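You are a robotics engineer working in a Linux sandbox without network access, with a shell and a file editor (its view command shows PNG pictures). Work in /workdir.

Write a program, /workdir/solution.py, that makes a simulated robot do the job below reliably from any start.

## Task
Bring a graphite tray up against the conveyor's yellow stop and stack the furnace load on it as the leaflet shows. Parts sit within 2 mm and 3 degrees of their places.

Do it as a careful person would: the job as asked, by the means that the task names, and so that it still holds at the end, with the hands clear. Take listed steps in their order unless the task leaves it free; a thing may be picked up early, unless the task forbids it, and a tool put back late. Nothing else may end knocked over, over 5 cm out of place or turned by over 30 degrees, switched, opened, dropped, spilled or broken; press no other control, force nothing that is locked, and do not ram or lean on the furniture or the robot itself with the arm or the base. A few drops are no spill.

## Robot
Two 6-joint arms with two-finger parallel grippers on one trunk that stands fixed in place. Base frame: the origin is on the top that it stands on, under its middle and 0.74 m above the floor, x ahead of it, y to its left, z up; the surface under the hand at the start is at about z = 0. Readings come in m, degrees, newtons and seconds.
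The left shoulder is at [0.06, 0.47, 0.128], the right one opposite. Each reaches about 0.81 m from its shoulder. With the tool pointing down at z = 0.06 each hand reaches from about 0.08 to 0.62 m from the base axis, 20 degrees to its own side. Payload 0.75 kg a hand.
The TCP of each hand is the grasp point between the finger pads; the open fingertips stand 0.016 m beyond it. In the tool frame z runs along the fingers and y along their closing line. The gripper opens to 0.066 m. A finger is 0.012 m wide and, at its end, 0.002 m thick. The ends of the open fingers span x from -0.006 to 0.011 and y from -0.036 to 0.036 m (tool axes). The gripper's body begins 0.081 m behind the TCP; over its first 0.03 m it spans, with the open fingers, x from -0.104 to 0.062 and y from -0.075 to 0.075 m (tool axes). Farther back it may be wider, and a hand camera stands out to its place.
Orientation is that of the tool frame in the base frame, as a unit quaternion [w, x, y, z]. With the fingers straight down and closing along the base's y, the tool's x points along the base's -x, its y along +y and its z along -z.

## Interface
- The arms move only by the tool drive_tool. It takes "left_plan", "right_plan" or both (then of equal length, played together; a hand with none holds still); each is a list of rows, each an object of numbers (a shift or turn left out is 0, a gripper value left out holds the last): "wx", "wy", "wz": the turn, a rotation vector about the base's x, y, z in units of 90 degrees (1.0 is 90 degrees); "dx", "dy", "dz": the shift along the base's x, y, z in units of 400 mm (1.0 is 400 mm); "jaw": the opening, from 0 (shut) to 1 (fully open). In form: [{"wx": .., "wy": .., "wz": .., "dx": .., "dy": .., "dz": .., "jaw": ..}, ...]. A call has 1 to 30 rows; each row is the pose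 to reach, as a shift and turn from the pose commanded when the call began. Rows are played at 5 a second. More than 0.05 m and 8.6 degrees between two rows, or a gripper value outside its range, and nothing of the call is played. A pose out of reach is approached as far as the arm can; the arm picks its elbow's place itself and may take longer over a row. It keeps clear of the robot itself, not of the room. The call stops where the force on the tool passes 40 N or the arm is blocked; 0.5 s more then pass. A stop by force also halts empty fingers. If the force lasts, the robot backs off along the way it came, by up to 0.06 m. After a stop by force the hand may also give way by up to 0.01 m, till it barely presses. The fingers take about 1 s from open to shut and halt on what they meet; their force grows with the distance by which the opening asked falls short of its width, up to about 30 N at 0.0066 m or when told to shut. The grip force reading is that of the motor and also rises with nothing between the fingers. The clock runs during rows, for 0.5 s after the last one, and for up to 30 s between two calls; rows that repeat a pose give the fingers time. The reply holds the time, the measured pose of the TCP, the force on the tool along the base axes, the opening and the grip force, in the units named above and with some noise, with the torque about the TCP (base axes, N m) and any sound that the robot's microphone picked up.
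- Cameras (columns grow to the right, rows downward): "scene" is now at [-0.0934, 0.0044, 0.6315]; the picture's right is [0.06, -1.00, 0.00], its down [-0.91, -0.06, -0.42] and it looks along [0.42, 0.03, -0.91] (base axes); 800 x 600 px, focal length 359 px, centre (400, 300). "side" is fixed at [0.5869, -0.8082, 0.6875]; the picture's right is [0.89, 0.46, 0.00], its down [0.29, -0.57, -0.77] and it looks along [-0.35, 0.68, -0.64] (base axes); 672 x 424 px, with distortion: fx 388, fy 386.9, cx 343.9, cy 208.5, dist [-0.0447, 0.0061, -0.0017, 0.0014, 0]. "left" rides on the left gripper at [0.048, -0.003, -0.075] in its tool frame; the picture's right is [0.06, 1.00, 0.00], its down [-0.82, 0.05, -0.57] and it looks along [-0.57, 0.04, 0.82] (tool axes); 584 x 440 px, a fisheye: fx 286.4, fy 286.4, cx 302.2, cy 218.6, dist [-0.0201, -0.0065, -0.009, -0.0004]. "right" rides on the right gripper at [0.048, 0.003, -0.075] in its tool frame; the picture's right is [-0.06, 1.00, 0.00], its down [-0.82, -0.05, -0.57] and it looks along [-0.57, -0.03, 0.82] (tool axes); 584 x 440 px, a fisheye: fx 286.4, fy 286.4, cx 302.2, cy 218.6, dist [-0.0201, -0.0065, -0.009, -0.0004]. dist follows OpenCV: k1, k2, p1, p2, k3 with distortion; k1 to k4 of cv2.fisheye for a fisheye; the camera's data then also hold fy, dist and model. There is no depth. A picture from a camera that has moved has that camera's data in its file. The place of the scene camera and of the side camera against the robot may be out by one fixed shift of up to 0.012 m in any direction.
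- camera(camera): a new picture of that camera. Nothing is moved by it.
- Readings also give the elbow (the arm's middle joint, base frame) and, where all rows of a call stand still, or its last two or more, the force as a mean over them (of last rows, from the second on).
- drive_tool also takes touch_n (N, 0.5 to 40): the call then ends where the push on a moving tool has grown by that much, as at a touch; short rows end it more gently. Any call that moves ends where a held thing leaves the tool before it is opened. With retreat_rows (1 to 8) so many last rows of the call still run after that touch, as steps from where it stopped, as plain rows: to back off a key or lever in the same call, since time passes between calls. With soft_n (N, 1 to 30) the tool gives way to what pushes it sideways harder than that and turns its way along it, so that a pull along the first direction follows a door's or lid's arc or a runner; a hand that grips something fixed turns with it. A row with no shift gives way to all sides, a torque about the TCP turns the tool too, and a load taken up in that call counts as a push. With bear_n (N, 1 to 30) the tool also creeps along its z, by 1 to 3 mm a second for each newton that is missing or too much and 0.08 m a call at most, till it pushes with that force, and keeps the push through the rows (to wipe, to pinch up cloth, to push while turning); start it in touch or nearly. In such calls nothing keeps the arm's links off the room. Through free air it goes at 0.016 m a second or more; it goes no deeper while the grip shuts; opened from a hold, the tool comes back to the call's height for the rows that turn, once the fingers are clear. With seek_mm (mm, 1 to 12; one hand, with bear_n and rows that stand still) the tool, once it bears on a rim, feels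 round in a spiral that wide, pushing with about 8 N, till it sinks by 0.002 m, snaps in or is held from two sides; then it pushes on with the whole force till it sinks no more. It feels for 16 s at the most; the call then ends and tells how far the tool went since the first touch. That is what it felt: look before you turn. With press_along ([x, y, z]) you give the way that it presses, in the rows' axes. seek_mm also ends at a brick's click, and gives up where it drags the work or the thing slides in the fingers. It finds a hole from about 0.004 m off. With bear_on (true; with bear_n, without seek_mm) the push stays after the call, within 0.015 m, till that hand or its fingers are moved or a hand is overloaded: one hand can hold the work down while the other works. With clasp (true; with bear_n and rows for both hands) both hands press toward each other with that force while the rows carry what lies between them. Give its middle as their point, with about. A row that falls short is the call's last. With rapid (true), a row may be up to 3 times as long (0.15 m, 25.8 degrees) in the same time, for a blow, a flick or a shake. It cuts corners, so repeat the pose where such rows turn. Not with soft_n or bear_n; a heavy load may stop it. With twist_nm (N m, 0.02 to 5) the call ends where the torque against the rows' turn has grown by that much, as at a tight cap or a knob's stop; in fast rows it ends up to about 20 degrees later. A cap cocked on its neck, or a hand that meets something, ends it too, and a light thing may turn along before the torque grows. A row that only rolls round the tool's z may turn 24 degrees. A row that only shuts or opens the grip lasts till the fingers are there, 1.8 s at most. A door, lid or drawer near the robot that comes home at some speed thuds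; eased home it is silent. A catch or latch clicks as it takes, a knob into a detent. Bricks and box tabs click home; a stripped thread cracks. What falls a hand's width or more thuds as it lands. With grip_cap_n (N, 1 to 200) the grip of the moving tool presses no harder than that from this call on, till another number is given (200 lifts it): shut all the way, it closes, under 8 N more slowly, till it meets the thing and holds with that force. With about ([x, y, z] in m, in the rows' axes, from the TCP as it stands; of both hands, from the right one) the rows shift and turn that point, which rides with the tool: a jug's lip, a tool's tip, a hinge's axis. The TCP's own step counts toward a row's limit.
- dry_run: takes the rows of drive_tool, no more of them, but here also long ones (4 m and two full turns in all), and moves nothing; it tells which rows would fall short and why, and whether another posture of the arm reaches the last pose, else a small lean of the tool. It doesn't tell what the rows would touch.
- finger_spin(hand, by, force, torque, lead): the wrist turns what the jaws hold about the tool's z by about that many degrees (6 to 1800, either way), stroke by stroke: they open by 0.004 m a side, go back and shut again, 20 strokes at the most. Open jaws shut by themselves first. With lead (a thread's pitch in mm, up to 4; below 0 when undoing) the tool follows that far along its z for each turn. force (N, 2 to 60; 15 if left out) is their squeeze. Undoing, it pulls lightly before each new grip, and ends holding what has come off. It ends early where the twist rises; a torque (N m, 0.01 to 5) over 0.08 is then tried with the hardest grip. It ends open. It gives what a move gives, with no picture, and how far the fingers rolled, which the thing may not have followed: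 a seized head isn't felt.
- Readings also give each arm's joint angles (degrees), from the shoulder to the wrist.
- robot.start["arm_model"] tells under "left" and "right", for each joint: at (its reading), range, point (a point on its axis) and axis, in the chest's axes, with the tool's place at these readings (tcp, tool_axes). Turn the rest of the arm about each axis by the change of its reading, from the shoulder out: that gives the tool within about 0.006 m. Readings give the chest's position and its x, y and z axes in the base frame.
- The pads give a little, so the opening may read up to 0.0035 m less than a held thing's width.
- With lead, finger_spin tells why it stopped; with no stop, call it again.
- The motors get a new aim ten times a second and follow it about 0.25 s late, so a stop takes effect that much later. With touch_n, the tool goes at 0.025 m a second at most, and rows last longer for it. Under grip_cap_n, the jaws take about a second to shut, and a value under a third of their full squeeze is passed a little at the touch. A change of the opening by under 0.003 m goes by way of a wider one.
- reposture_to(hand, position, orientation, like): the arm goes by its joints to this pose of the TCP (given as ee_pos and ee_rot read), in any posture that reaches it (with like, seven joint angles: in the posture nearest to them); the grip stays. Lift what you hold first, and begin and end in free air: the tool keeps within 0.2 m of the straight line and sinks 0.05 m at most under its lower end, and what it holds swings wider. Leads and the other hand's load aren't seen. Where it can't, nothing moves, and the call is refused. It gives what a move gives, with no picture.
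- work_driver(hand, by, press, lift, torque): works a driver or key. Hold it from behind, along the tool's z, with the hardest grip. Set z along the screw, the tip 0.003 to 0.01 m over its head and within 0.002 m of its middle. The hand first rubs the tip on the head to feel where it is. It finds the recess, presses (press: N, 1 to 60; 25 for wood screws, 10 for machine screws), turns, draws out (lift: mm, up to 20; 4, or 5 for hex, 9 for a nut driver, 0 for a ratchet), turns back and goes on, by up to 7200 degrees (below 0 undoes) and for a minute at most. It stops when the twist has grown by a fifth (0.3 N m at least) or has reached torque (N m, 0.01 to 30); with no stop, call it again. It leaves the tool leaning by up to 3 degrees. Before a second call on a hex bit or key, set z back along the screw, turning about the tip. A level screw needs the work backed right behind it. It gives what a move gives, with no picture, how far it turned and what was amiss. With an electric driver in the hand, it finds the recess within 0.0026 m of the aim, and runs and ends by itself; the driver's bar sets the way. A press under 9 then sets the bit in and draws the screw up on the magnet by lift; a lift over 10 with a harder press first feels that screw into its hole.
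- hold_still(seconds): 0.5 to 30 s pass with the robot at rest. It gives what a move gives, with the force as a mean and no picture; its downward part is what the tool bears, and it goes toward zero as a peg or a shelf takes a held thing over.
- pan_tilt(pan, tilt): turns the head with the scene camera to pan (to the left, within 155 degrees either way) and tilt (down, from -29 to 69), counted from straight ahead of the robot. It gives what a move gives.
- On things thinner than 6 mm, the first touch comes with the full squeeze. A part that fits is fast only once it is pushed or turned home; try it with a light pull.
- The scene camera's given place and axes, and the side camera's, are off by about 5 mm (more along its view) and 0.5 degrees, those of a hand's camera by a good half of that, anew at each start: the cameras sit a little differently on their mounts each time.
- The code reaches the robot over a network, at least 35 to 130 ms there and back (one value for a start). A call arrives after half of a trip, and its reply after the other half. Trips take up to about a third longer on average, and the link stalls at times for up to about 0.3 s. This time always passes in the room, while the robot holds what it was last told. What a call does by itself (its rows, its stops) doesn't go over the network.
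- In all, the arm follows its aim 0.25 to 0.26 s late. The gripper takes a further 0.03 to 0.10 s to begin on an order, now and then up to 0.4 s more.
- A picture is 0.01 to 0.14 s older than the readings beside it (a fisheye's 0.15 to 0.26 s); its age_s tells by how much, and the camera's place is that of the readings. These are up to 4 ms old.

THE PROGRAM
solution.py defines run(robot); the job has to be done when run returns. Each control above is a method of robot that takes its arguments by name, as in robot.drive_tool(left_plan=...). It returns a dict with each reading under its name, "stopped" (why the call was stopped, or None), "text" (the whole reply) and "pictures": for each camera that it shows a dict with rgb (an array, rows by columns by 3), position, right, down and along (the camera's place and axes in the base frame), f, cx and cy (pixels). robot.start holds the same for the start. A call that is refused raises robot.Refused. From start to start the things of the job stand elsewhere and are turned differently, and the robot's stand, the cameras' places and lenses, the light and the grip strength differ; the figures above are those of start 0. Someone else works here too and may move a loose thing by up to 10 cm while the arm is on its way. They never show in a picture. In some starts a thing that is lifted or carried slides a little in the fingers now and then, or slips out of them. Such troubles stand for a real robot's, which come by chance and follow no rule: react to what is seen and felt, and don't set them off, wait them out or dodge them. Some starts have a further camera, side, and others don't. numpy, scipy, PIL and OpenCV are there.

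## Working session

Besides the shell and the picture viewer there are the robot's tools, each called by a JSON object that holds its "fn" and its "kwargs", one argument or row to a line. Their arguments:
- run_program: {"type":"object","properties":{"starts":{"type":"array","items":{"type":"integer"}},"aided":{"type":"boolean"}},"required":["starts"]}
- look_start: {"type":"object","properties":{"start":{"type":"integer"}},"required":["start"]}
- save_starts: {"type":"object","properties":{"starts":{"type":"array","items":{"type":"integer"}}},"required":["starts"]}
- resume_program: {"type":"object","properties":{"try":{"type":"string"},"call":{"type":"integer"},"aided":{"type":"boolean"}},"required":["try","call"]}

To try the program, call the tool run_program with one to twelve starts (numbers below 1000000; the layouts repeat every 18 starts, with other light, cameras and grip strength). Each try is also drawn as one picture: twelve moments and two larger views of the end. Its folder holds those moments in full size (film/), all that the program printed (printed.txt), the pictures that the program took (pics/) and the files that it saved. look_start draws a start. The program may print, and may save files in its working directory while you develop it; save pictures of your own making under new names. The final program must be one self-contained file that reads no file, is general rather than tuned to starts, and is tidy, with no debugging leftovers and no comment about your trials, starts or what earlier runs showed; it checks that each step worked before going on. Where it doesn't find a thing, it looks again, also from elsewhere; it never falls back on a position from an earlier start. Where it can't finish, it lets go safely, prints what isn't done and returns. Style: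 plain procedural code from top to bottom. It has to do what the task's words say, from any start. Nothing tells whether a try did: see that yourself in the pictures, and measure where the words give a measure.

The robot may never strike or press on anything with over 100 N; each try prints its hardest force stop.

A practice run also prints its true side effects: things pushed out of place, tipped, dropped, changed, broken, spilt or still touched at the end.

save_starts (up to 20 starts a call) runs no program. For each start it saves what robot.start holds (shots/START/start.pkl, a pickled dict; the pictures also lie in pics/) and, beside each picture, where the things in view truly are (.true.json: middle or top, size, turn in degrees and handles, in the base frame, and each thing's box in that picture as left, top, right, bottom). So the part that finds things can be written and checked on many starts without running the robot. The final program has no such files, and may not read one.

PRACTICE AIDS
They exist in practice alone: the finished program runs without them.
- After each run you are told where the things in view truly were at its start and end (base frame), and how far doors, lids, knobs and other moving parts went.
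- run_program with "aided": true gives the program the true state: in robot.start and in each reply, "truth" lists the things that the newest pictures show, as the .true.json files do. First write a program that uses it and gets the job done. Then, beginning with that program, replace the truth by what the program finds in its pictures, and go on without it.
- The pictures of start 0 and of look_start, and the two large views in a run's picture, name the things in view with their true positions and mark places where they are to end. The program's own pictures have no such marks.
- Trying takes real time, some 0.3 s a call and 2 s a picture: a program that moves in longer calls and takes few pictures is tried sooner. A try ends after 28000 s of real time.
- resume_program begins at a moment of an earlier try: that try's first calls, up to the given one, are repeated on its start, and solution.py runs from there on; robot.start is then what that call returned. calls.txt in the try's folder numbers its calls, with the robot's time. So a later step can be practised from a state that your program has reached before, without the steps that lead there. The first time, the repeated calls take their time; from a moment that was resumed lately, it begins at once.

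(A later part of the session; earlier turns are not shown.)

```bash
cd /workdir; cat src/a_base.py src/b_arm.py
```

```text
"""Brings a graphite tray up against the conveyor's stop and stacks the furnace load on it.

The load, as the leaflet shows it: six rings in the tray's pockets, four posts in its corner
seats, the second tray on the posts, and six bushes in that tray's pockets.

Both arms are calibrated against the conveyor from their own pictures. Things are located by
fitting models of their edges to those pictures, and every grip and path is checked against a
model of the room. Lengths are in metres and angles in radians; a pose is a 4 x 4 matrix.
"""
from itertools import product
from types import SimpleNamespace as Record

import cv2
import numpy as np
from numpy.linalg import inv, norm
from scipy.spatial import ConvexHull
from scipy.spatial.transform import Rotation

MM = 0.001
DEG = np.pi / 180

# The conveyor. Origin: on the table under the middle of the stop's inner face; y along the belt.
BELT_TOP, BELT_END = 46 * MM, 637 * MM
RAIL_IN, RAIL_OUT, RAIL_TOP, RAIL_START = 88.7 * MM, 105.8 * MM, 55.3 * MM, -29.4 * MM
STOP_HALF, STOP_BACK, STOP_TOP = 88.1 * MM, -23.7 * MM, 67.4 * MM

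# A tray. Origin: the middle of its top face; y along its length.
TRAY_X, TRAY_Y, TRAY_THICK = 85 * MM, 122.5 * MM, 7 * MM
HANDLE_X, HANDLE_Y, HANDLE_TOP = 6.6 * MM, 34.5 * MM, 19.2 * MM
POCKETS = [(x * MM, y * MM) for y in (58, 0, -58) for x in (48, -48)]
SEATS = [(x * MM, y * MM) for y in (104, -104) for x in (66, -66)]
POCKET_RADIUS, SEAT_RADIUS, HOLE_RADIUS, RECESS = 15.75 * MM, 10.6 * MM, 5.7 * MM, 3 * MM

# The parts. Origin: the middle of the bottom face. `steps` are (radius, bottom, top); `rims` and
# `bore` are the (radius, height) at which the rounded edges show; `tips` is the height of the
# fingertips in a grip, and `width` the size that they grip. Between the fingers, blur makes a part
# look nearer by `looms`. It rights itself from a lean of `rights`; a fallen one rests at one of
# the leans `falls` and is gripped at the height `waist`.
SHAPES = {
    "ring": Record(count=6, steps=MM * np.array([(15, 0, 14)]), tips=6.7 * MM, width=30 * MM,
                   looms=1.4 * MM, rights=41 * DEG, falls=[90 * DEG], waist=7 * MM,
                   rims=MM * np.array([(14.83, 1.2), (14.75, 12.85)]), bore=MM * np.array([(9.1, 0.5), (9, 13.5)])),
    "post": Record(count=4, steps=MM * np.array([(10, 0, 33), (5, 33, 40)]), tips=19 * MM, width=20 * MM,
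                   looms=0.5 * MM, rights=21 * DEG, falls=[90 * DEG], waist=20 * MM,
                   rims=MM * np.array([(9.9, 0.3), (9.96, 32.7), (4.9, 33.2), (4.85, 37.7), (2.3, 39.8)]), bore=[]),
    "bush": Record(count=6, steps=MM * np.array([(15, 0, 5), (10, 5, 22)]), tips=10.5 * MM, width=20 * MM,
                   looms=0.9 * MM, rights=41 * DEG, falls=[106 * DEG, 180 * DEG], waist=15 * MM,
                   rims=MM * np.array([(14.85, 1.2), (14.8, 4.2), (10.1, 5.3), (9.63, 21)]), bore=MM * np.array([(6, 0.5), (6, 21.5)])),
}
TALLEST_PART, PIN, STOREY, STACK_TOP = 41 * MM, 7 * MM, 37 * MM, 115 * MM

# The leaflet, a card that leans back. Origin: the middle of its bottom edge; y along that edge.
CARD_HALF, CARD_TOP, CARD_LEAN = 210 * MM, 262 * MM, 0.55

# The hand and the arm. Joints: swing, shoulder, elbow, forearm roll, wrist pitch, tool roll.
FULL_OPENING, TIP_X, TIP_Z = 66 * MM, 2 * MM, 16 * MM
JOINT_AXES = (2, 1, 1, 0, 1, 0)
JOINT_LOW = DEG * np.array([-150, -178, 18, -120, 15, -168])
JOINT_HIGH = DEG * np.array([150, -11, 163, 120, 121, 168])
JOINT_SLACK = DEG * np.array([0.2, 0.55, 0.35, 0.15, 0.2, 0.15])
JOINT_PLAY = DEG * np.array([0.1, 0.1, 0.1, 0.3, 0.3, 0.3])
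JOINT_LEAD = DEG * np.array([1.0, 1.4, 1.8, 1.5, 1.8, 1.5])
TILTS = DEG * np.arange(-20, 31, 5)
HOVER = 50 * MM

# The bench stands in a corner: no part of an arm goes farther ahead or to the left than this.
LIMIT_AHEAD, LIMIT_LEFT = 0.72, 0.585

GREY, YELLOW, GREEN, BLUE, UNSEEN = range(5)
MOST_SETBACKS = 25
RANDOM = np.random.default_rng(0)


class Setback(Exception):
    """A step that did not work out."""


# ---------------------------------------------------------------- poses and solids

def frame(position=(0, 0, 0), turn=(0, 0, 0)):
    """The pose (or poses) with this position and rotation vector."""
    position, turn = np.broadcast_arrays(np.asarray(position, float), np.asarray(turn, float))
    pose = np.zeros(position.shape[:-1] + (4, 4))
    pose[..., :3, :3] = Rotation.from_rotvec(turn.reshape(-1, 3).copy()).as_matrix().reshape(turn.shape + (3,))
    pose[..., :3, 3] = position
    pose[..., 3, 3] = 1
    return pose


def twist(six):
    return frame(six[..., :3], six[..., 3:])


def planar(three):
    return twist(three @ np.eye(6)[[0, 1, 5]])


def spin(axis, angle):
    return frame(turn=np.multiply.outer(angle, np.eye(3)[axis]))


def turn_of(pose):
    return Rotation.from_matrix(pose[..., :3, :3]).as_rotvec()


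def lean_of(pose):
    return np.arccos(np.clip(pose[2, 2], -1, 1))


def carry(pose, points):
    """The points, given in the pose's own frame, in its parent frame."""
    points = np.asarray(points, float)
    if points.ndim == 1:
        return pose[..., :3, :3] @ points + pose[..., :3, 3]
    return points @ np.swapaxes(pose[..., :3, :3], -1, -2) + pose[..., None, :3, 3]


def raised(pose, height):
    return frame((0, 0, height)) @ pose


def box(x0, x1, y0, y1, z0, z1):
    """A solid is a list of planes, each with its outward normal."""
    return np.array([[-1, 0, 0, x0], [1, 0, 0, -x1], [0, -1, 0, y0], [0, 1, 0, -y1], [0, 0, -1, z0], [0, 0, 1, -z1]], float)


def drum(radius, z0, z1, sides=12):
    a = np.arange(sides) * 2 * np.pi / sides
    return np.vstack([np.c_[np.cos(a), np.sin(a), 0 * a, 0 * a - radius], [0, 0, -1, z0], [0, 0, 1, -z1]])


def hull(points):
    return np.unique(np.round(ConvexHull(points).equations, 7), axis=0)


def placed(pose, solids):
    back = inv(pose)
    return [solid @ back for solid in solids]


def distance(points, solids):
    """A lower bound on each point's distance from the nearest solid; negative inside."""
    flat = np.asarray(points, np.float32).reshape(-1, 3).T
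    least = np.full(flat.shape[1], 1, np.float32)
    for solid in solids:
        solid = solid.astype(np.float32)
        least = np.minimum(least, (solid[:, :3] @ flat + solid[:, 3:]).max(0))
    return least.reshape(np.shape(points)[:-1])


def cast(eye, rays, solids, grow=0.0):
    """For each ray from the eye: how many of its lengths to the first solid, and which that is."""
    depth, which = np.full(len(rays), np.inf), np.full(len(rays), -1)
    for index, solid in enumerate(solids):
        height = (solid[:, :3] @ eye + solid[:, 3] - grow)[:, None]
        rate = solid[:, :3] @ rays.T + 1e-15
        meets = -height / rate
        enter = np.where(rate < 0, meets, 0).max(0)
        first = (enter < np.where(rate > 0, meets, np.inf).min(0)) & (enter < depth)
        depth[first], which[first] = enter[first], index
    return depth, which


def hidden(eye, points, solids, grow=0.0):
    return cast(eye, points - eye, solids, grow)[0] < 1


def grid(*axes):
    return np.stack(np.meshgrid(*axes, indexing="ij"), -1).reshape(-1, len(axes)).astype(float)


def hoop(radius, z, count):
    a = np.arange(count) * 2 * np.pi / count
    return np.c_[radius * np.cos(a), radius * np.sin(a), 0 * a + z]


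# ---------------------------------------------------------------- models of the things

def line(a, b, count):
    """An edge is a list of short pieces: start, end, whether it is a dark line, and its weight."""
    points = np.linspace(a, b, count + 1)
    return np.c_[points[:-1], points[1:], np.zeros(count), np.ones(count)]


def circle(centre, radius, count=40, dark=False):
    points = hoop(radius / np.cos(np.pi / count), 0, count) + centre
    return np.c_[points, np.roll(points, -1, 0), np.full(count, dark), np.ones(count)]


def rectangle(x0, x1, y0, y1, z, counts):
    corners = [(x0, y0, z), (x1, y0, z), (x1, y1, z), (x0, y1, z)]
    return np.vstack([line(corners[i], corners[(i + 1) % 4], counts[i % 2]) for i in range(4)])


def middles(edges):
    return (edges[:, :3] + edges[:, 3:6]) / 2


def weighted(edges, weight):
    return np.c_[edges[:, :7], edges[:, 7] * weight]


def facing(edges, eye):
    """For an anticlockwise outline: the sine of the angle at which its outer wall is seen."""
    outward, view = np.cross(edges[:, 3:6] - edges[:, :3], (0, 0, 1)), eye - middles(edges)
    return (outward * view).sum(1) / norm(outward, axis=1) / norm(view, axis=1)


def wall_angle(edges, eye, height):
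    """The angle that the outer wall of this height takes up at the eye."""
    return facing(edges, eye) * height / norm(eye - middles(edges), axis=1)


def conveyor_edges(eye, trays_at=()):
    """The stop's foot shows only while no tray lies near it."""
    foot = line((TRAY_X, 0, BELT_TOP), (-TRAY_X, 0, BELT_TOP), 50)
    return np.vstack([rectangle(-RAIL_OUT, -RAIL_IN, RAIL_START, BELT_END, RAIL_TOP, (4, 150)),
                      rectangle(RAIL_IN, RAIL_OUT, RAIL_START, BELT_END, RAIL_TOP, (4, 150)),
                      rectangle(-STOP_HALF, STOP_HALF, STOP_BACK, 0, STOP_TOP, (50, 6)),
                      weighted(foot, (facing(foot, eye) > 0.05) * all(y > TRAY_Y + 12 * MM for y in trays_at))])


def conveyor_solids():
    """The stop, the two rails, the belt and the motor."""
    return [box(-STOP_HALF, STOP_HALF, STOP_BACK, 0, 0, STOP_TOP),
            box(-RAIL_OUT, -RAIL_IN, RAIL_START, BELT_END, 0, RAIL_TOP),
            box(RAIL_IN, RAIL_OUT, RAIL_START, BELT_END, 0, RAIL_TOP),
            box(-RAIL_IN, RAIL_IN, 0, BELT_END, 0, BELT_TOP),
            box(RAIL_OUT, 0.16, 0.45, BELT_END, 0, 0.06)]


def tray_edges(eye, aloft=False):
    """A wall too thin to be resolved shows as one dark line, a thicker one as two edges. The long
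    sides count only when the tray is aloft, for on the belt they run too near the rails."""
    thin, edges = 0.6 * DEG, []
    for (x, y), radius in [(xy, POCKET_RADIUS) for xy in POCKETS] + [(xy, SEAT_RADIUS) for xy in SEATS]:
        middle = circle((x, y, -RECESS / 2), radius, dark=True)
        wall = -wall_angle(middle, eye, RECESS) / thin
        edges += [weighted(middle, (wall > 0.1) & (wall < 1)),
                  weighted(circle((x, y, 0), radius), (wall >= 1) + 0.3 * (wall < -0.1)),
                  weighted(circle((x, y, -RECESS), radius), wall >= 1)]
    for x, y in SEATS:
        if norm(eye[:2] - (x, y)) < eye[2]:
            top = circle((x, y, -RECESS), HOLE_RADIUS, 24)
            edges += [weighted(top, facing(top, eye) > 0.15),
                      weighted(circle((x, y, -TRAY_THICK), HOLE_RADIUS, 24), facing(top, eye) < -0.2)]
    top, foot = (rectangle(-TRAY_X, TRAY_X, -TRAY_Y, TRAY_Y, z, (54, 70)) for z in (0, -TRAY_THICK))
    wall, counts = wall_angle(top, eye, TRAY_THICK) / thin, aloft | (np.abs(middles(top)[:, 0]) < 0.08)
    edges += [weighted(top, counts & ((wall < 0) | (wall > 1))), weighted(foot, counts & (wall > 1))]
    top, foot = (rectangle(-HANDLE_X, HANDLE_X, -HANDLE_Y, HANDLE_Y, z, (4, 20)) for z in (HANDLE_TOP, 0))
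    seen = facing(top, eye)
    return np.vstack(edges + [weighted(top, (seen > 0.1) + 0.3 * (seen < 0)), weighted(foot, seen > 0.1)])


def tray_solids():
    return [box(-TRAY_X, TRAY_X, -TRAY_Y, TRAY_Y, -TRAY_THICK, -RECESS),
            box(-HANDLE_X, HANDLE_X, -HANDLE_Y, HANDLE_Y, 0, HANDLE_TOP)]


def part_edges(kind, eye):
    """The rims and the outline of a part's walls, as far as the part itself does not hide them."""
    shape = SHAPES[kind]
    edges = [circle((0, 0, z), radius, int(radius / 0.35 / MM)) for radius, z in [*shape.rims, *shape.bore]]
    if kind == "post":
        edges[3] = weighted(edges[3], facing(edges[3], eye) < -0.15)
    for low, high in zip(shape.rims, shape.rims[1:]):
        if high[1] - low[1] > 4 * MM and norm(eye[:2]) > low[0]:
            for side in (-1, 1):
                a = np.arctan2(eye[1], eye[0]) + side * np.arccos(low[0] / norm(eye[:2]))
                edges.append(line(*[(r * np.cos(a), r * np.sin(a), z) for r, z in (low, high)], int((high[1] - low[1]) / 2 / MM)))
    edges = np.vstack(edges)
    toward = eye - middles(edges)
    way = middles(edges)[:, None] + (toward / norm(toward, axis=1, keepdims=True))[:, None] * np.arange(1, 45)[:, None] * MM
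    radius = np.hypot(way[..., 0], way[..., 1])
    within = radius < np.interp(way[..., 2], *shape.rims.T[::-1], 0, 0) - 0.25 * MM
    hollow = radius < shape.bore[0, 0] + 0.25 * MM if len(shape.bore) else False
    return edges[(edges[:, 7] > 0) & ~(within > hollow).any(1)]


def part_solids(kind):
    return [drum(*step) for step in SHAPES[kind].steps]


def card_solid():
    card = hull([(x, y, z) for x, z in ((0, 0), (CARD_LEAN * CARD_TOP, CARD_TOP), (0.2, 0)) for y in (-CARD_HALF, CARD_HALF)])
    return card - (0, 0, 0, 5 * MM)


def finger_corners(opening, side, back):
    """The four corners of a finger's section, this far back from its tip."""
    front, rear = 5.8 * MM + 0.19 * back, -2.4 * MM - 0.36 * back
    inner, outer = opening / 2 + 0.1 * back, opening / 2 + 2 * MM + 0.43 * back
    return np.array([(x, side * y, TIP_Z - back) for x in (front, rear) for y in (inner, outer)])


def knuckle_corners(opening, side):
    outline = ((-28, -55), (-24, -40), (18, -38), (25, -41), (28, -49), (25, -57), (17, -80), (-20, -85))
    return np.array([(x * MM, side * (opening / 2 + y * MM), z * MM) for x, z in outline for y in (6, 28)])


def finger_edges(opening):
    edges = []
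    for side in (-1, 1):
        tip, root = finger_corners(opening, side, 0), finger_corners(opening, side, 25 * MM)
        edges += [line(tip[0], tip[2], 8), line(tip[1], root[1], 16), line(tip[2], root[2], 16)]
    return np.vstack(edges)


def finger_solids(opening):
    fingers = [np.vstack([finger_corners(opening, side, back) for back in (0, 56 * MM)]) for side in (-1, 1)]
    knuckles = [knuckle_corners(opening, side) for side in (-1, 1)]
    return [hull(points) for points in fingers + knuckles] + [box(-0.104, 0.02, -0.075, 0.075, -0.12, -0.075)]


def hand_points(opening):
    """Points all over the fingers, the camera, the gripper's body and the wrist."""
    fingers = [finger_corners(opening, side, back) for side in (-1, 1) for back in np.arange(0, 56, 5) * MM]
    knuckles = [knuckle_corners(opening, side) for side in (-1, 1)]
    camera = grid((0.033, 0.064), (-0.016, 0.016), (-0.09, -0.062))
    under = grid(np.linspace(-0.104, 0.062, 11), np.linspace(-0.075, 0.075, 10), [-0.081])
    upper = grid((-0.11, -0.02, 0.062), (-0.075, 0, 0.075), [-0.14])
    return np.vstack(fingers + knuckles + [camera, under, upper, hoop(0.05, -0.19, 8), hoop(0.05, -0.24, 8)])


def thing_points(kind):
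    if kind == "tray":
        return middles(rectangle(-TRAY_X, TRAY_X, -TRAY_Y, TRAY_Y, -TRAY_THICK, (12, 16)))
    return np.vstack([hoop(radius, z, 12) for radius, bottom, top in SHAPES[kind].steps for z in (bottom, top)])


def half_way(kind):
    return np.array([0, 0, SHAPES[kind].steps[-1, 2] / 2])


def centre_of(part):
    return carry(part.pose, half_way(part.kind))


def fallen(part):
    return lean_of(part.pose) > 25 * DEG


def resting(kind, heading, lean):
    """A part's pose with its middle above the origin and its lowest point level with it."""
    pose = spin(2, heading) @ spin(1, lean) @ frame(-half_way(kind))
    return raised(pose, -carry(pose, thing_points(kind))[:, 2].min())


def thing_solids(thing):
    return placed(thing.pose, tray_solids() if thing.kind == "tray" else part_solids(thing.kind))


def room_solids(w):
    """What stands fixed: the conveyor, the leaflet, the walls, and the robot's own mast and feet."""
    return placed(w.conveyor, conveyor_solids()) + placed(w.card, [card_solid()]) + w.fixtures


def along_belt(w, pose):
    return carry(inv(w.conveyor), pose[:3, 3])[1]


def load_of(w, tray):
    return [part for part in w.parts if part.place and part.place.tray is tray]


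def obstacles(w, *but):
    things = [thing for thing in w.trays + w.parts if not thing.held and not any(thing is other for other in but)]
    return room_solids(w) + [solid for thing in things for solid in thing_solids(thing)] + w.reserved


# ---------------------------------------------------------------- the arms

def read_pose(reading, name):
    w, x, y, z = reading[name + "_ee_rot"]
    return frame(reading[name + "_ee_pos"], Rotation.from_quat([x, y, z, w]).as_rotvec())


def camera_pose(data):
    axes = Rotation.from_matrix(np.array([data["right"], data["down"], data["along"]], float).T)
    return frame(data["position"], axes.as_rotvec())


def new_arm(start, name, index):
    """`offsets`, `base` and `mount` are what calibration finds; `aim` is the pose last commanded."""
    model = start["arm_model"][name]
    shoulder, elbow, wrist, tcp = np.array([model["point"][i] for i in (1, 3, 5)] + [model["tcp"]])
    arm = Record(name=name, index=index, shoulder=shoulder + start["chest position"],
                 links=(0, norm(elbow - shoulder), norm(wrist - elbow), 0, norm(tcp - wrist), 0),
                 offsets=np.zeros(6), base=np.eye(4), slack=np.zeros(6), bias=np.zeros(6),
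                 aim=read_pose(start, name), adrift=True, parked=False, holds=None, grip=None, grasp=None,
                 stance=None, righting=False, unloaded=None, pictured_at=np.zeros(6))
    arm.mount = inv(arm.aim) @ camera_pose(start["pictures"][name])
    take_reading(arm, start)
    arm.came_from = arm.joints
    return arm


def chain(arm, joints):
    """The frames of the six joints and of the tool, on the arm as it is drawn."""
    pose, frames = frame(arm.shoulder), []
    for i, axis in enumerate(JOINT_AXES):
        frames.append(pose @ spin(axis, joints[..., i]))
        pose = frames[-1] @ frame((arm.links[i], 0, 0))
    return frames + [pose @ spin(1, 90 * DEG)]


def unchain(arm, pose):
    """The joint angles for a pose of the drawn arm; the elbow comes out straight if it is too far."""
    _, upper, fore, _, hand, _ = arm.links
    x, y, z = np.moveaxis(carry(pose, (0, 0, -hand)) - arm.shoulder, -1, 0)
    bend = np.arccos(np.clip((x * x + y * y + z * z - upper ** 2 - fore ** 2) / (2 * upper * fore), -1, 1))
    swing = np.arctan2(y, x)
    pitch = -np.arctan2(z, np.hypot(x, y)) - np.arctan2(fore * np.sin(bend), upper + fore * np.cos(bend))
    rest = spin(1, -pitch - bend) @ spin(2, -swing) @ pose @ spin(1, -90 * DEG)
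    return np.stack([swing, pitch, bend, np.arctan2(rest[..., 1, 0], -rest[..., 2, 0]),
                     np.arccos(np.clip(rest[..., 0, 0], -1, 1)), np.arctan2(rest[..., 0, 1], rest[..., 0, 2])], -1)


def tool_at(arm, joints=None):
    """Where the tool truly is at these joint readings (by default the present ones)."""
    return arm.base @ chain(arm, (arm.joints if joints is None else joints) + arm.offsets)[-1]


def joints_for(arm, pose):
    return unchain(arm, inv(arm.base) @ pose) - arm.offsets


def elbow_clear(arm, joints):
    """Whether the back of the elbow, which sticks out behind a folded arm, stays off the wall."""
    corners = carry(chain(arm, joints)[1], grid([0.294], (-0.045, 0.045), [0.089]))
    return corners[..., 1].max(-1) < LIMIT_LEFT


def strain(arm, joints):
    """A cost for an awkward posture; infinite for one that the arm cannot take."""
    cost = np.maximum(0, 45 * DEG - joints[..., 2]) / (8 * DEG) + np.abs(joints[..., 5]) / (70 * DEG)
    return np.where(((joints > JOINT_LOW) & (joints < JOINT_HIGH)).all(-1) & elbow_clear(arm, joints), cost, np.inf)


def pointing(heading, tilt, roll=0.0):
    """The tool pointing down with its camera behind it, tilted toward the heading and rolled."""
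    return spin(2, heading) @ spin(1, np.pi - tilt) @ spin(0, roll)


def heading_to(arm, point):
    return np.arctan2(point[1] - arm.shoulder[1], point[0] - arm.shoulder[0])


def take_reading(arm, reading):
    arm.reading = reading
    arm.joints = unchain(arm, read_pose(reading, arm.name))
    arm.opening = reading[arm.name + "_grip_width"]
    if arm.holds:
        arm.holds.pose = tool_at(arm) @ arm.grip


def drive(w, arm, path, opening=None):
    """Plays rows of joint angles. Each joint is led by its friction's slack in the way that it turns."""
    commands, last = [], arm.joints if len(path) == 1 else path[0]
    for joints in path:
        arm.slack = np.where(np.abs(joints - last) > 1e-5, np.sign(joints - last) * JOINT_SLACK, arm.slack)
        commands.append(joints + arm.slack + arm.bias)
        last = joints
    command(w, arm, chain(arm, np.array(commands))[-1], opening)


def command(w, arm, poses, opening=None):
    """Sends poses of the drawn arm, in calls that keep to the limits."""
    steps, last = [], arm.aim
    for pose in poses:
        shift, turn = pose[:3, 3] - last[:3, 3], turn_of(pose @ inv(last))
        count = int(max(norm(shift) / 0.048, norm(turn) / (8.3 * DEG))) + 1
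        steps += [frame(last[:3, 3] + share * shift, share * turn) @ frame(turn=turn_of(last))
                  for share in np.arange(1, count + 1) / count]
        last = pose
    while steps:
        rows, start = [], arm.aim
        while steps and len(rows) < 30 and norm(turn_of(arm.aim @ inv(start))) < 160 * DEG:
            arm.aim = steps.pop(0)
            values = np.r_[(arm.aim[:3, 3] - start[:3, 3]) / 0.4, turn_of(arm.aim @ inv(start)) / (90 * DEG)]
            rows.append(dict(zip(("dx", "dy", "dz", "wx", "wy", "wz"), values.tolist())))
            if opening is not None:
                rows[-1]["jaw"] = float(min(1, opening / FULL_OPENING))
        take_reading(arm, w.robot.drive_tool(**{arm.name + "_plan": rows}))
        arm.parked = False
        if arm.reading["stopped"]:
            arm.aim, arm.adrift = read_pose(arm.reading, arm.name), True
            raise Setback(f"the {arm.name} arm was stopped ({arm.reading['stopped']})")
        if has_slipped(arm):
            raise Setback(f"the {arm.holds.kind} has slipped out of the {arm.name} hand")


def has_slipped(arm):
    return arm.holds is not None and arm.opening < 8 * MM


def set_jaws(w, arm, opening):
    command(w, arm, [arm.aim], opening)


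def relax(w, arm):
    """Takes the push off whatever the hand bears on, without moving it."""
    arm.slack = np.zeros(6)
    command(w, arm, chain(arm, (arm.joints + arm.bias)[None])[-1])


def take_up_aim(w, arm):
    """Commands an absolute pose in free air, so that later shifts start from a known one."""
    arm.aim = read_pose(arm.reading, arm.name)
    x, y, z, real = Rotation.from_matrix(arm.aim[:3, :3]).as_quat().tolist()
    try:
        take_reading(arm, w.robot.reposture_to(hand=arm.name, position=arm.aim[:3, 3].tolist(), orientation=[real, x, y, z],
                                               like=[float(a) for a in arm.reading[arm.name + "_joint angles"]]))
    except w.robot.Refused:
        pass
    arm.adrift = False


def eased(count):
    share = np.arange(count + 1) / count
    return (share - np.sin(2 * np.pi * share) / (4 * np.pi))[:, None]


def sweep(arm, start, goal):
    """Rows that turn all joints evenly from start to goal."""
    poses = tool_at(arm, np.linspace(start, goal, 6))
    length = norm(np.diff(poses[:, :3, 3], axis=0), axis=1).sum()
    turn = norm(turn_of(poses[1:] @ inv(poses[:-1])), axis=1).sum()
    return start + eased(int(max(length / 0.026, turn / (5.3 * DEG))) + 2) * (goal - start)


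def straight(arm, start, goal, stride=8 * MM):
    """Rows that take the tool along a straight line between two poses."""
    move = inv(start) @ goal
    share = eased(int(max(norm(move[:3, 3]) / stride, norm(turn_of(move)) / (4 * DEG))) + 2)
    return joints_for(arm, start @ frame(share * move[:3, 3], share * turn_of(move)))


def moving_points(arm, opening):
    held = [carry(arm.grip, thing_points(arm.holds.kind))] if arm.holds else []
    return np.vstack([hand_points(opening)] + held)


def clearance(poses, points, solids):
    return distance(carry(poses, points), solids).min(-1)


def loose_parts_layer():
    """Keeps the hands above the height at which parts may stand unseen."""
    return box(-1, 1, -1, 1, -1, TALLEST_PART)


def lifted_to(arm, joints, height, radius):
    """The joint angles with the tool at least this high and, if given, this far from the shoulder."""
    pose = tool_at(arm, joints)
    out = np.r_[pose[:2, 3] - arm.shoulder[:2], 0]
    shift = (0, 0, max(0, height - pose[2, 3])) + out * ((radius or norm(out)) / norm(out) - 1)
    return np.clip(joints_for(arm, frame(shift) @ pose), JOINT_LOW, JOINT_HIGH)


def find_way(w, arm, start, goal, opening):
    """The lowest way between two sets of joint angles that keeps clear of everything, or else the
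    best there is; and by how much it falls short of the room wanted."""
    points, solids = moving_points(arm, opening), obstacles(w) + [loose_parts_layer()]
    ends = tool_at(arm, np.array([start, goal]))
    room_at_ends = clearance(ends, points, solids)
    least, way = np.inf, None
    for radius, height in product((None, 0.42, 0.32, 0.26), (0, 0.085, 0.11, 0.135, 0.16, 0.2, 0.25)):
        stations = [start, lifted_to(arm, start, height, radius), lifted_to(arm, goal, height, radius), goal]
        path = np.vstack([sweep(arm, a, b)[1:] for a, b in zip(stations, stations[1:]) if np.abs(a - b).max() > 1e-4] + [goal])
        poses = tool_at(arm, np.vstack([path, (path[1:] + path[:-1]) / 2]))
        from_ends = norm(poses[:, None, :3, 3] - ends[:, :3, 3], axis=2)
        wanted = np.minimum(15 * MM, (room_at_ends - 2 * MM + 0.15 * from_ends).min(1))
        lack = (wanted - clearance(poses, points, solids)).max() + (not elbow_clear(arm, path).all())
        if lack < least:
            least, way = lack, path
        if lack <= 0:
            break
    return way, least


def parking(arm):
    return joints_for(arm, frame((arm.shoulder[0] + 0.28, arm.shoulder[1], 0.22)) @ pointing(0.0, 0.0))


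def route(w, arm, goal, opening):
    """Like find_way, but by way of the arm's last or its parking place where that is clearer."""
    best = find_way(w, arm, arm.joints, goal, opening)
    for via in (arm.came_from, parking(arm)):
        if best[1] > 2 * MM:
            (first, a), (second, b) = find_way(w, arm, arm.joints, via, opening), find_way(w, arm, via, goal, opening)
            best = min(best, (np.vstack([first, second]), max(a, b) + MM), key=lambda way: way[1])
    return best


def travel(w, arm, goal, opening=None):
    if arm.adrift and tool_at(arm)[2, 3] > 0.1 and not arm.holds:
        take_up_aim(w, arm)
    way, lack = route(w, arm, goal, max(arm.opening, opening or 0))
    if lack > 10 * MM:
        raise Setback(f"the {arm.name} arm has no clear way")
    arm.came_from = arm.joints
    drive(w, arm, np.vstack([arm.joints, way]), opening)


def park(w, arm):
    """Draws the arm back over its own side of the table."""
    travel(w, arm, parking(arm), None if arm.holds else FULL_OPENING)
    arm.parked = True


def go(w, arm, goal, opening=None):
    """Travels once the other arm is out of the way."""
    other = w.arms[1 - arm.index]
    if not other.parked:
        park(w, other)
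    travel(w, arm, goal, opening)


def lead_in(arm, goal, onward):
    """Joint offsets from which to come in, so that every joint is still turning as it arrives and
    stops where its friction always leaves it, while the tool hardly swerves. If the tool is to move
    on from there, each joint comes in the way that it will go on turning."""
    pose = tool_at(arm, goal)
    rates = (tool_at(arm, goal + 1e-4 * np.eye(6))[:, :3, 3] - pose[:3, 3]) / 1e-4
    natural = goal - joints_for(arm, frame(5 * MM * np.asarray(onward)) @ pose)
    leads = np.array(list(product((-1, 1), [0], *[(-1, 1)] * 4))) * JOINT_LEAD
    leads[:, 1] = np.clip((14 * MM - leads @ rates[:, 2]) / rates[1, 2], -3.5 * DEG, -JOINT_LEAD[1])
    shift = leads @ rates
    swerve = norm(shift[:, :2], axis=1) / np.maximum(shift[:, 2], 1e-4)
    against = (np.sign(leads) != np.sign(natural)) @ np.abs(natural) / (0.5 * DEG)
    return leads[np.argmin(swerve + against)], rates[1]


def learn_bias(arm, goal, share):
    arm.bias = np.clip(arm.bias + share * (goal - arm.joints), -4 * DEG, 4 * DEG)


def settle(w, arm, goal, tolerance, tries, onward=(0, 0, 0)):
    """Brings the arm to these joint angles from just above, and learns its bias from each miss."""
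    lead, fall = lead_in(arm, goal, onward)
    shares = np.array([1, 1, 0.7, 0.45, 0.27, 0.14, 0.06, 0.02, 0, 0])[:, None]
    for done in range(tries):
        drive(w, arm, np.vstack([arm.joints, goal + shares * lead]))
        miss = tool_at(arm)[:3, 3] - tool_at(arm, goal)[:3, 3]
        aside = norm(miss - fall * miss[2] / fall[2])
        learn_bias(arm, goal, 0.8 if aside > 2 * MM or abs(miss[2]) > 5 * MM else 1 / (done + 1.6))
        if aside < tolerance * (1 + done / 5) and abs(miss[2]) < 3.5 * MM:
            return


def shift_tool(w, arm, shift, stride=4 * MM):
    here = tool_at(arm)
    drive(w, arm, straight(arm, here, frame(shift) @ here, stride))


def dipped(arm, joints, depth):
    """The joint angles with the tool lowered by the shoulder alone."""
    return joints + np.eye(6)[1] * depth / norm(tool_at(arm, joints)[:2, 3] - arm.shoulder[:2])


def dip(w, arm, depth):
    """Lowers the hand by the shoulder alone, so that the other joints stay where they are."""
    start = unchain(arm, arm.aim)
    path = start + eased(int(abs(depth) / (3 * MM)) + 2)[1:] * (dipped(arm, start, depth) - start)
    command(w, arm, chain(arm, np.vstack([path, path[-1]]))[-1])
```

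```bash
cd /workdir; sed -n 1,380p src/c_see.py
```

```text
# ---------------------------------------------------------------- pictures

def project(pic, points):
    """The pixels of points in the camera's frame."""
    lens, (x, y, z) = pic.lens, np.moveaxis(points, -1, 0)
    if pic.fisheye:
        off = np.hypot(x, y) + 1e-12
        angle = np.minimum(np.arctan2(off, z), 1.3)
        scale = angle * np.polyval(np.r_[lens["dist"][::-1], 1], angle ** 2) / off
    else:
        scale = 1 / np.maximum(z, 1e-6)
    return np.stack([lens["f"] * x * scale + lens["cx"], lens.get("fy", lens["f"]) * y * scale + lens["cy"]], -1)


def rays(pic, pixels):
    """The directions of pixels in the camera's frame."""
    lens = pic.lens
    flat = (np.asarray(pixels, float) - (lens["cx"], lens["cy"])) / (lens["f"], lens.get("fy", lens["f"]))
    off = norm(flat, axis=-1, keepdims=True) + 1e-12
    angle = off if pic.fisheye else np.arctan(off)
    for _ in range(5 * pic.fisheye):
        angle = off / np.polyval(np.r_[lens["dist"][::-1], 1], np.minimum(angle, 1.3) ** 2)
    return np.concatenate([flat / off * np.sin(angle), np.cos(angle)], -1)


def look_up(image, pixels, outside):
    column, row = np.moveaxis(np.round(pixels).astype(int), -1, 0)
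    inside = (column >= 0) & (column < image.shape[1]) & (row >= 0) & (row < image.shape[0])
    return np.where(inside, image[row * inside, column * inside], outside)


def pixels_of(pic, points):
    return project(pic, carry(inv(pic.pose), points))


def spread_out(pic, flags):
    """Turns a flag for each of pic.rays into one for each pixel."""
    return flags.reshape(len(pic.rgb) // 4, -1).repeat(4, 0).repeat(4, 1)


def covered(pic, pose, solids, grow):
    """The pixels in which these solids show, from a camera at this pose."""
    return spread_out(pic, cast(pose[:3, 3], pic.rays @ pose[:3, :3].T, solids, grow)[1] >= 0)


def develop(data, arm=None):
    """A picture with its camera's pose, a softened copy, and a colour class for each pixel."""
    pic = Record(rgb=np.asarray(data["rgb"]), lens=data, fisheye=data.get("model") == "fisheye", arm=arm, pose=camera_pose(data))
    rows, columns = pic.rgb.shape[:2]
    pic.rays = rays(pic, grid(np.arange(rows // 4), np.arange(columns // 4))[:, ::-1] * 4 + 1.5)
    pic.soft = cv2.GaussianBlur(pic.rgb.astype(np.float32), (0, 0), 0.6)
    red, green, blue = np.moveaxis(cv2.GaussianBlur(pic.soft, (0, 0), 0.8), -1, 0)
    total = red + green + blue + 30
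    greenness = (green - np.maximum(red, blue)) / total
    pic.classes = np.select([greenness > 0.04, (np.minimum(red, green) - blue) / total > 0.12,
                             ((blue - red) / total > 0.11) & (greenness < 0.02)], [GREEN, YELLOW, BLUE], GREY).astype(np.uint8)
    pic.inside = np.zeros((rows, columns), bool)
    pic.inside[5:-5, 5:-5] = True
    if arm:
        pic.joints, pic.opening = arm.joints, arm.opening
        pic.pose = tool_at(arm) @ arm.mount
        pic.inside &= np.hypot(*np.meshgrid(np.arange(columns) - data["cx"], np.arange(rows) - data["cy"])) < 279
        pic.classes[covered(pic, arm.mount, finger_solids(arm.opening), 3.5 * MM)] = UNSEEN
    pic.classes[~pic.inside] = UNSEEN
    return pic


def search(score, spread, rounds=8):
    """The best-scoring vector, sought by repeated sampling from a shrinking cloud."""
    best = np.zeros(len(spread))
    for _ in range(rounds):
        trials = RANDOM.multivariate_normal(best, spread, 200)
        elite = trials[np.argsort(-score(trials))[:20]]
        best, spread = elite.mean(0), 0.7 * np.cov(elite.T) + 0.3 * spread
    return best


def edge_peaks(pic, pixels, normals, dark, reach):
    """The four strongest edges (or dark lines) across each pixel: their offsets and strengths."""
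    offsets = np.arange(-reach - 2, reach + 2.1, 0.5)
    profile = 0
    for along in (-1.2, 0, 1.2):
        spots = ((pixels + along * normals[:, ::-1] * (1, -1))[:, None] + offsets[:, None] * normals[:, None]).astype(np.float32)
        profile = profile + cv2.remap(pic.soft, spots[..., 0], spots[..., 1], cv2.INTER_CUBIC, borderMode=cv2.BORDER_REPLICATE) / 3
    light = profile.mean(2)
    jump = np.sqrt(((profile[:, 5:-3] - profile[:, 3:-5]) ** 2).mean(2))
    dent = 0.7 * np.minimum(light[:, 8:], light[:, :-8]) + 0.3 * np.maximum(light[:, 8:], light[:, :-8]) - light[:, 4:-4]
    response = np.where(dark[:, None], dent, jump)
    before, here, after = response[:, :-2], response[:, 1:-1], response[:, 2:]
    where = offsets[5:-5] + 0.25 * (before - after) / np.minimum(before - 2 * here + after, -1e-6)
    height = np.where((here > before) & (here >= after) & (here > 0), here, 0)
    best = np.argsort(-height, 1)[:, :4]
    height = np.take_along_axis(height, best, 1)
    return np.take_along_axis(where, best, 1), height ** 2 / (height ** 2 + 9) * np.sqrt(height / (height[:, :1] + 1e-6))


def track(pic, bodies, poses_at, state, spread, scales):
    """Fits edge models to the picture. `poses_at(state)` puts each body in the camera's frame, the
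    state is held to zero by `spread`, and edges are matched ever more narrowly by `scales` (pixels).
    Gives the state, the picture's information on it, and each body's matched and shown edge length."""
    def pixels_at(state, points):
        return project(pic, np.vstack([carry(pose, p) for pose, p in zip(poses_at(state), points)]))

    def across(state):
        return ((pixels_at(state, points) - pixels) * normals).sum(1)

    edges, points = np.vstack(bodies), [middles(body) for body in bodies]
    if not len(edges):
        return state, np.zeros_like(spread), np.zeros(len(bodies)), np.zeros(len(bodies))
    pixels = pixels_at(state, points)
    run = pixels_at(state, [body[:, 3:6] for body in bodies]) - pixels_at(state, [body[:, :3] for body in bodies])
    length = norm(run, axis=1) + 1e-9
    normals = run[:, ::-1] * (1, -1) / length[:, None]
    shown = edges[:, 7] * np.minimum(1, length / 3) * look_up(pic.inside, pixels, False)
    offsets, strengths = edge_peaks(pic, pixels, normals, edges[:, 6] > 0, max(3, round(2.2 * scales[0])))
    slope = np.stack([across(state + nudge) / 1e-6 for nudge in 1e-6 * np.eye(len(state))], 1)
    prior = inv(spread)
    for scale in np.repeat(scales, 3):
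        misses = offsets - across(state)[:, None]
        votes = strengths * np.exp(-0.5 * (misses / scale) ** 2)
        total = votes.sum(1)
        weight = shown * total / (total + 0.15) / max(0.6 * scale, 0.6) ** 2
        information = slope.T @ (slope * weight[:, None])
        pull = slope.T @ (weight * (votes * misses).sum(1) / (total + 1e-9))
        state = state + np.linalg.solve(information + prior, pull - prior @ state)
    matched = shown * (strengths * np.exp(-0.5 * (offsets - across(state)[:, None]) ** 2)).max(1)
    owner = np.repeat(np.arange(len(bodies)), [len(body) for body in bodies])
    return state, information, np.bincount(owner, matched, len(bodies)), np.bincount(owner, shown, len(bodies))


def in_sight(pic, camera, pose, edges, solids, farthest=0.42):
    """Those edges of a body that the camera can see past the fingers and the solids."""
    points = carry(pose, middles(edges))
    local = carry(inv(camera), points)
    keep = (edges[:, 7] > 0) & (norm(local, axis=1) < farthest) & (look_up(pic.classes, project(pic, local), UNSEEN) != UNSEEN)
    keep[keep] = ~hidden(camera[:3, 3], points[keep], solids, -0.3 * MM)
    return edges[keep]


def tray_in_sight(w, pic, camera, tray, pose, solids):
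    """The edges of a tray at this pose that the camera sees past the solids and out of the stop's
    shadow. Parts on it stand for their pockets, but count for less, as they have play in them."""
    eye, parts = carry(inv(pose), camera[:3, 3]), load_of(w, tray)
    edges, screens = tray_edges(eye, pose[2, 3] > RAIL_TOP + 8 * MM), tray_solids()
    if along_belt(w, pose) < TRAY_Y + 3 * MM and pose[2, 3] < STOP_TOP:
        edges = edges[middles(edges)[:, 1] > MM - TRAY_Y]
    for part in parts:
        edges = edges[norm(middles(edges)[:, :2] - part.place.seat[:2, 3], axis=1) > POCKET_RADIUS + MM]
        screens += placed(part.place.seat, part_solids(part.kind))
    bodies = [edges[~hidden(eye, middles(edges), screens, -0.3 * MM)]]
    for part in parts:
        at = part.place.seat[:3, 3]
        edges = part_edges(part.kind, eye - at) + np.r_[at, at, 0, 0]
        bodies.append(weighted(edges[(edges[:, 2] > 0) & ~hidden(eye, middles(edges), screens, -1.4 * MM)], 0.25))
    return in_sight(pic, camera, pose, np.vstack(bodies), solids, 0.33)


# ---------------------------------------------------------------- calibration against the conveyor
# One covariance, w.doubt, covers both arms (joint offsets, camera mount and base: 18 numbers each),
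# both trays (6 each) and the conveyor's place on the table (3).

def arm_doubt():
    return np.r_[DEG * np.array([1.5, 0.5, 0.5, 4, 2.5, 4]), MM * np.array([2.5, 2.5, 4]), [0.4 * DEG] * 3,
                 MM * np.array([4, 4, 3]), DEG * np.array([0.3, 0.3, 0.3])]


def renew_doubt(w, first, sigmas):
    rows = slice(first, first + len(sigmas))
    w.doubt[rows, :] = w.doubt[:, rows] = 0
    w.doubt[rows, rows] = np.diag(np.square(sigmas))


def doubt_tray(w, tray, shift, turn, lift=0.05 * MM, lean=0.02 * DEG):
    renew_doubt(w, 36 + 6 * tray.index, [shift, shift, lift, lean, lean, turn])


def camera_link(w, arm, joints):
    """How the camera, its mount and the two trays move against the conveyor with each calibrated number."""
    link, first = np.zeros((24, 51)), 18 * arm.index
    frames = [arm.base @ f for f in chain(arm, joints + arm.offsets)]
    camera = frames[-1] @ arm.mount
    axes = [(f[:3, axis], f[:3, 3]) for f, axis in zip(frames, JOINT_AXES)] + [(axis, arm.shoulder) for axis in np.eye(3)]
    axes.append((-w.conveyor[:3, 2], w.conveyor[:3, 3]))
    for column, (axis, point) in zip([first + i for i in (0, 1, 2, 3, 4, 5, 15, 16, 17)] + [50], axes):
        link[:6, column] = np.r_[np.cross(axis, camera[:3, 3] - point) @ camera[:3, :3], axis @ camera[:3, :3]]
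    link[:3, first + 12:first + 15] = camera[:3, :3].T
    link[:6, first + 6:first + 12] = link[6:12, first + 6:first + 12] = np.eye(6)
    link[12:, 36:48] = np.eye(12)
    link[:3, 48:50] = -camera[:3, :3].T @ w.conveyor[:3, :2]
    return link


def put_tray(w, tray, pose):
    """Notes a tray's pose, and with it those of the parts on it."""
    tray.pose = pose
    for part in load_of(w, tray):
        part.pose = pose @ part.place.seat


def correct(w, change):
    for arm, part in zip(w.arms, change[:36].reshape(2, 18)):
        arm.offsets = arm.offsets + part[:6]
        arm.mount = arm.mount @ twist(part[6:12])
        arm.base = frame(arm.shoulder) @ twist(part[12:]) @ frame(-arm.shoulder) @ arm.base
    shift = w.conveyor @ planar(change[48:]) @ inv(w.conveyor)
    w.conveyor = shift @ w.conveyor
    for tray in w.trays:
        put_tray(w, tray, shift @ tray.pose @ twist(change[36 + 6 * tray.index:][:6]))


def align_colours(w, pic, camera, spread):
    """A rough correction of the camera's pose that lays the conveyor's colours over the picture's."""
    across, along = np.linspace(-0.08, 0.08, 14), np.arange(-0.1, BELT_END, 0.012)
    marks = [(grid(across, (-0.021, -0.012, -0.003), [STOP_TOP]), (-2, 3, -2, -2, 0)),
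             (grid(across, (STOP_BACK, 0), (0.052, 0.061)), (-2, 3, -2, -2, 0)),
             (grid(across, (-0.035, -0.05, -0.075, -0.11), [0]), (0, -3, -2, 1, 0)),
             (grid(across, (0.008, 0.02, 0.04, 0.07), [BELT_TOP]), (0.5, -3, 1, -2, 0)),
             (grid((-0.103, -0.092, 0.092, 0.103), along[6:], [RAIL_TOP]), (1, -2, -1, -1, 0.4)),
             (grid((-0.085, -0.05, 0.05, 0.085), along[9:], [BELT_TOP]), (0.6, -2, 1, -1, 0.4)),
             (grid((-0.15, -0.125, -0.11, 0.11, 0.125, 0.15), along, [0]), (-0.5, -2, -1, 1, 0.4))]
    points = carry(w.conveyor, np.vstack([points for points, _ in marks]))
    agreement = np.vstack([np.tile(scores, (len(points), 1)) for points, scores in marks])
    keep = (norm(points - camera[:3, 3], axis=1) < 0.45) & ~hidden(camera[:3, 3], points, placed(w.conveyor, conveyor_solids()), -MM)
    points, agreement, firmness = points[keep], agreement[keep], inv(spread)
    return search(lambda trials: agreement[np.arange(len(points)), look_up(
        pic.classes, project(pic, carry(inv(camera @ twist(trials)), points)), UNSEEN)].sum(1)
        - 3 * ((trials @ firmness) * trials).sum(1), spread, 10)


def fit_scene(w, pic):
    """Fits the conveyor, the trays and the fingers to a hand's picture and refines the calibration.
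    A further picture from the same posture tells about the trays alone. Leaves in pic.trays the pose
    of each tray that was found, as the calibrated arm would reach it."""
    arm, other = pic.arm, w.arms[1 - pic.arm.index]
    camera, link = tool_at(arm, pic.joints) @ arm.mount, camera_link(w, arm, pic.joints)
    noise = np.repeat([0.35 * MM, 0.1 * DEG, 0.2 * MM, 0.1 * DEG] + [0.1 * MM, 0.04 * DEG] * 2, 3)
    play = link[:, 18 * arm.index:][:, :6] * JOINT_PLAY
    spread = link @ w.doubt @ link.T + play @ play.T + np.diag(noise ** 2)
    fingers = finger_edges(pic.opening)[:0 if arm.holds else None]
    trays_at = [along_belt(w, tray.pose) for tray in w.trays]
    lost = np.trace(spread[3:6, 3:6]) > (1.3 * DEG) ** 2
    pic.pose, pic.conveyor, pic.trays, pic.fitted = camera, w.conveyor, {}, False

    def screens(*but):
        held = [holder.holds for holder in w.arms if holder.holds and not any(holder.holds is thing for thing in but)]
        return obstacles(w, *but) + placed(tool_at(other), finger_solids(other.opening)) + sum(map(thing_solids, held), [])

    def poses_at(state):
        back = inv(camera @ twist(state[:6]))
        return ([back @ w.conveyor, inv(arm.mount @ twist(state[6:12]))]
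                + [back @ tray.pose @ twist(state[12 + 6 * tray.index:][:6]) for tray in trays])

    sure = np.diag(spread)[np.arange(24) % 6 < 3].max() < (1.5 * MM) ** 2
    for tries in range(6 if lost else 1 + sure):
        trays, state = list(w.trays), np.zeros(24)
        if lost:
            state = spread[:, :6] @ np.linalg.solve(spread[:6, :6], align_colours(w, pic, camera, 1.5 * spread[:6, :6]))
        for scales in ([6, 4, 2.5], [3, 2, 1.3], [1.3, 0.9])[int(sure and not tries):]:
            here = camera @ twist(state[:6])
            poses = [here @ pose for pose in poses_at(state)]
            bodies = [in_sight(pic, here, poses[0], conveyor_edges(carry(inv(poses[0]), here[:3, 3]), trays_at), screens()), fingers]
            bodies += [tray_in_sight(w, pic, here, tray, pose, screens(tray, *load_of(w, tray))) for tray, pose in zip(trays, poses[2:])]
            state, information, matched, shown = track(pic, bodies, poses_at, state, spread, scales)
            if scales[0] == 3:
                trays = [tray for tray, m, s in zip(trays, matched[2:], shown[2:]) if s > 20 and m > 0.35 * s]
        pic.matched, pic.shown = matched, shown
        share = (matched.sum() - matched[1]) / (shown.sum() - shown[1] + 1e-9)
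        needed = 0.8 if lost else 0.5 if share > 0.75 else 0.7
        pic.fitted = shown.sum() - shown[1] > 60 and share > 0.55 and matched[0] >= needed * shown[0] - 5
        if pic.fitted:
            break
    else:
        return
    gain = w.doubt @ link.T
    conveyor, _, *seen = poses_at(state)
    learns = np.full(51, np.abs(pic.joints - arm.pictured_at).max() > 0.2 * DEG)
    learns[36:48], arm.pictured_at = True, pic.joints
    correct(w, learns * (gain @ np.linalg.solve(spread, state)))
    w.doubt -= (learns[:, None] | learns) * (gain @ np.linalg.solve(np.eye(24) + information @ spread, information) @ gain.T)
    w.doubt = (w.doubt + w.doubt.T) / 2
    pic.pose = tool_at(arm, pic.joints) @ arm.mount
    pic.conveyor = pic.pose @ conveyor
    pic.trays = {tray.index: pic.pose @ pose for tray, pose, m, s in zip(trays, seen, matched[2:], shown[2:]) if s > 30 and m > 0.58 * s}


def tray_in(w, pic, tray):
    """The tray's pose for the picture's arm: as the picture shows it, or else as it was last known."""
    return pic.trays.get(tray.index, pic.conveyor @ inv(w.conveyor) @ tray.pose)


def photo(w, arm):
    pic = develop(w.robot.camera(camera=arm.name)["pictures"][arm.name], arm)
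    carriers = [other for other in w.arms if other.holds and other.holds.kind == "tray"]
    for other in carriers:
        doubt_tray(w, other.holds, 3 * MM, DEG, 2 * MM, 1.5 * DEG)
    fit_scene(w, pic)
    for other in carriers:
        if other.holds.index in pic.trays:
            other.grip = inv(tool_at(other)) @ pic.trays[other.holds.index]
    for other in w.arms:
        take_reading(other, other.reading)
    return pic


def view_of(w, arm, point, span, turn=0.0, tilt=-15 * DEG):
    """Joint angles from which the hand's camera sees the point, as near as can be to this distance,
    this turn away from the arm's own heading and this tilt; and the cost of that view."""
    options = grid(DEG * np.arange(-150, 151, 15), DEG * np.arange(-30, 46, 7.5), span + np.array([-0.04, 0, 0.04, 0.09]))
    sight = np.array([TIP_X, 0, TIP_Z]) - arm.mount[:3, 3]
    poses = frame(point) @ pointing(heading_to(arm, point) + options[:, 0], options[:, 1])
    poses = poses @ frame(-arm.mount[:3, 3] - options[:, 2:] * sight / norm(sight))
    joints = joints_for(arm, poses)
    costs = 0.3 * strain(arm, joints) + np.abs(options - (turn, tilt, span)) @ (1 / (45 * DEG), 1 / (15 * DEG), 1 / 0.04)
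    solids, points = obstacles(w) + [loose_parts_layer()], hand_points(FULL_OPENING)
    around, screens = hoop(14 * MM, 0, 6) + point, room_solids(w)
    around = around[distance(around, screens) > 0]
    best, found = np.inf, None
    for i in np.argsort(costs):
        if costs[i] >= best:
            break
        cost = costs[i] + 1.5 * hidden((poses[i] @ arm.mount)[:3, 3], around, screens).sum()
        if cost < best and clearance(poses[i], points, solids) > 22 * MM and clearance(poses[i], points, w.fixtures) > 35 * MM:
            best, found = cost, joints[i]
    return best, found


def look_at(w, arms, point, span, turn=0.0, tilt=-15 * DEG):
    """A picture of the point by whichever of these arms has the better view, or None."""
    views = [view_of(w, arm, point, span, turn, tilt) + (arm,) for arm in arms]
    for _, joints, arm in sorted(views, key=lambda view: view[0] + 1.5 * view[2].parked):
        if joints is not None and route(w, arm, joints, FULL_OPENING)[1] < 4 * MM:
            go(w, arm, joints, FULL_OPENING)
            return photo(w, arm)
    return None


def sight_conveyor(pic):
    """The conveyor's rough pose: a yellow bar of the stop's size with green belt on one side."""
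    cell = 4 * MM
    spots = grid(np.arange(-0.1, 0.8, cell), np.arange(-0.7, 0.7, cell), [STOP_TOP - 0.01])
    classes = look_up(pic.classes, pixels_of(pic, spots), UNSEEN)
    count, blobs = cv2.connectedComponents((classes == YELLOW).reshape(round(0.9 / cell), -1).astype(np.uint8))
    across = np.linspace(-0.08, 0.08, 9)
    marks = [(YELLOW, grid(across, (-0.02, -0.012, -0.004), [STOP_TOP])), (YELLOW, grid(across, (STOP_BACK, 0), [0.058])),
             (GREEN, grid(across, (0.02, 0.03, 0.04), [BELT_TOP])),
             (GREY, grid((-0.097, 0.097), np.arange(0, 0.5, 0.02), [RAIL_TOP])),
             (BLUE, grid((-0.15, 0.15), np.arange(-0.05, 0.45, 0.02), [0]))]

    def agreement(poses):
        return sum((look_up(pic.classes, pixels_of(pic, carry(poses, points)), UNSEEN) == colour).mean(-1) for colour, points in marks)

    best, found = 3.0, None
    for blob in range(1, count):
        cells = spots[blobs.ravel() == blob, :2]
        if 100 < len(cells) < 2500:
            along = np.linalg.eigh(np.cov(cells.T))[1][:, 1]
            for side in (0, np.pi):
                guess = frame(np.r_[cells.mean(0), 0], (0, 0, np.arctan2(along[1], along[0]) + side)) @ frame((0, 0.02, 0))
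                pose = guess @ planar(search(lambda trials: agreement(guess @ planar(trials)), np.diag([0.012, 0.02, 4 * DEG]) ** 2))
                if agreement(pose) > best:
                    best, found = agreement(pose), pose
    return found


def find_conveyor(w):
    """Looks with the scene camera, and failing that with each hand from several places."""
    for arm, spot in [(None, None)] * 2 + list(product(w.arms, [(0.3, -0.1, 0), (0.3, 0.1, 0), (0.3, -0.3, 0), (0.3, 0.3, 0)])):
        if arm:
            joints = view_of(w, arm, spot, 0.38, tilt=0.0)[1]
            if joints is None:
                continue
            go(w, arm, joints)
        name = arm.name if arm else "scene"
        pose = sight_conveyor(develop(w.robot.camera(camera=name)["pictures"][name], arm))
        if pose is not None:
            w.conveyor, w.card = pose, pose @ frame((RAIL_OUT + 0.02, 0.19, 0))
            renew_doubt(w, 48, [15 * MM, 15 * MM, 2 * DEG])
            return
    raise Setback("the conveyor was not found")
```

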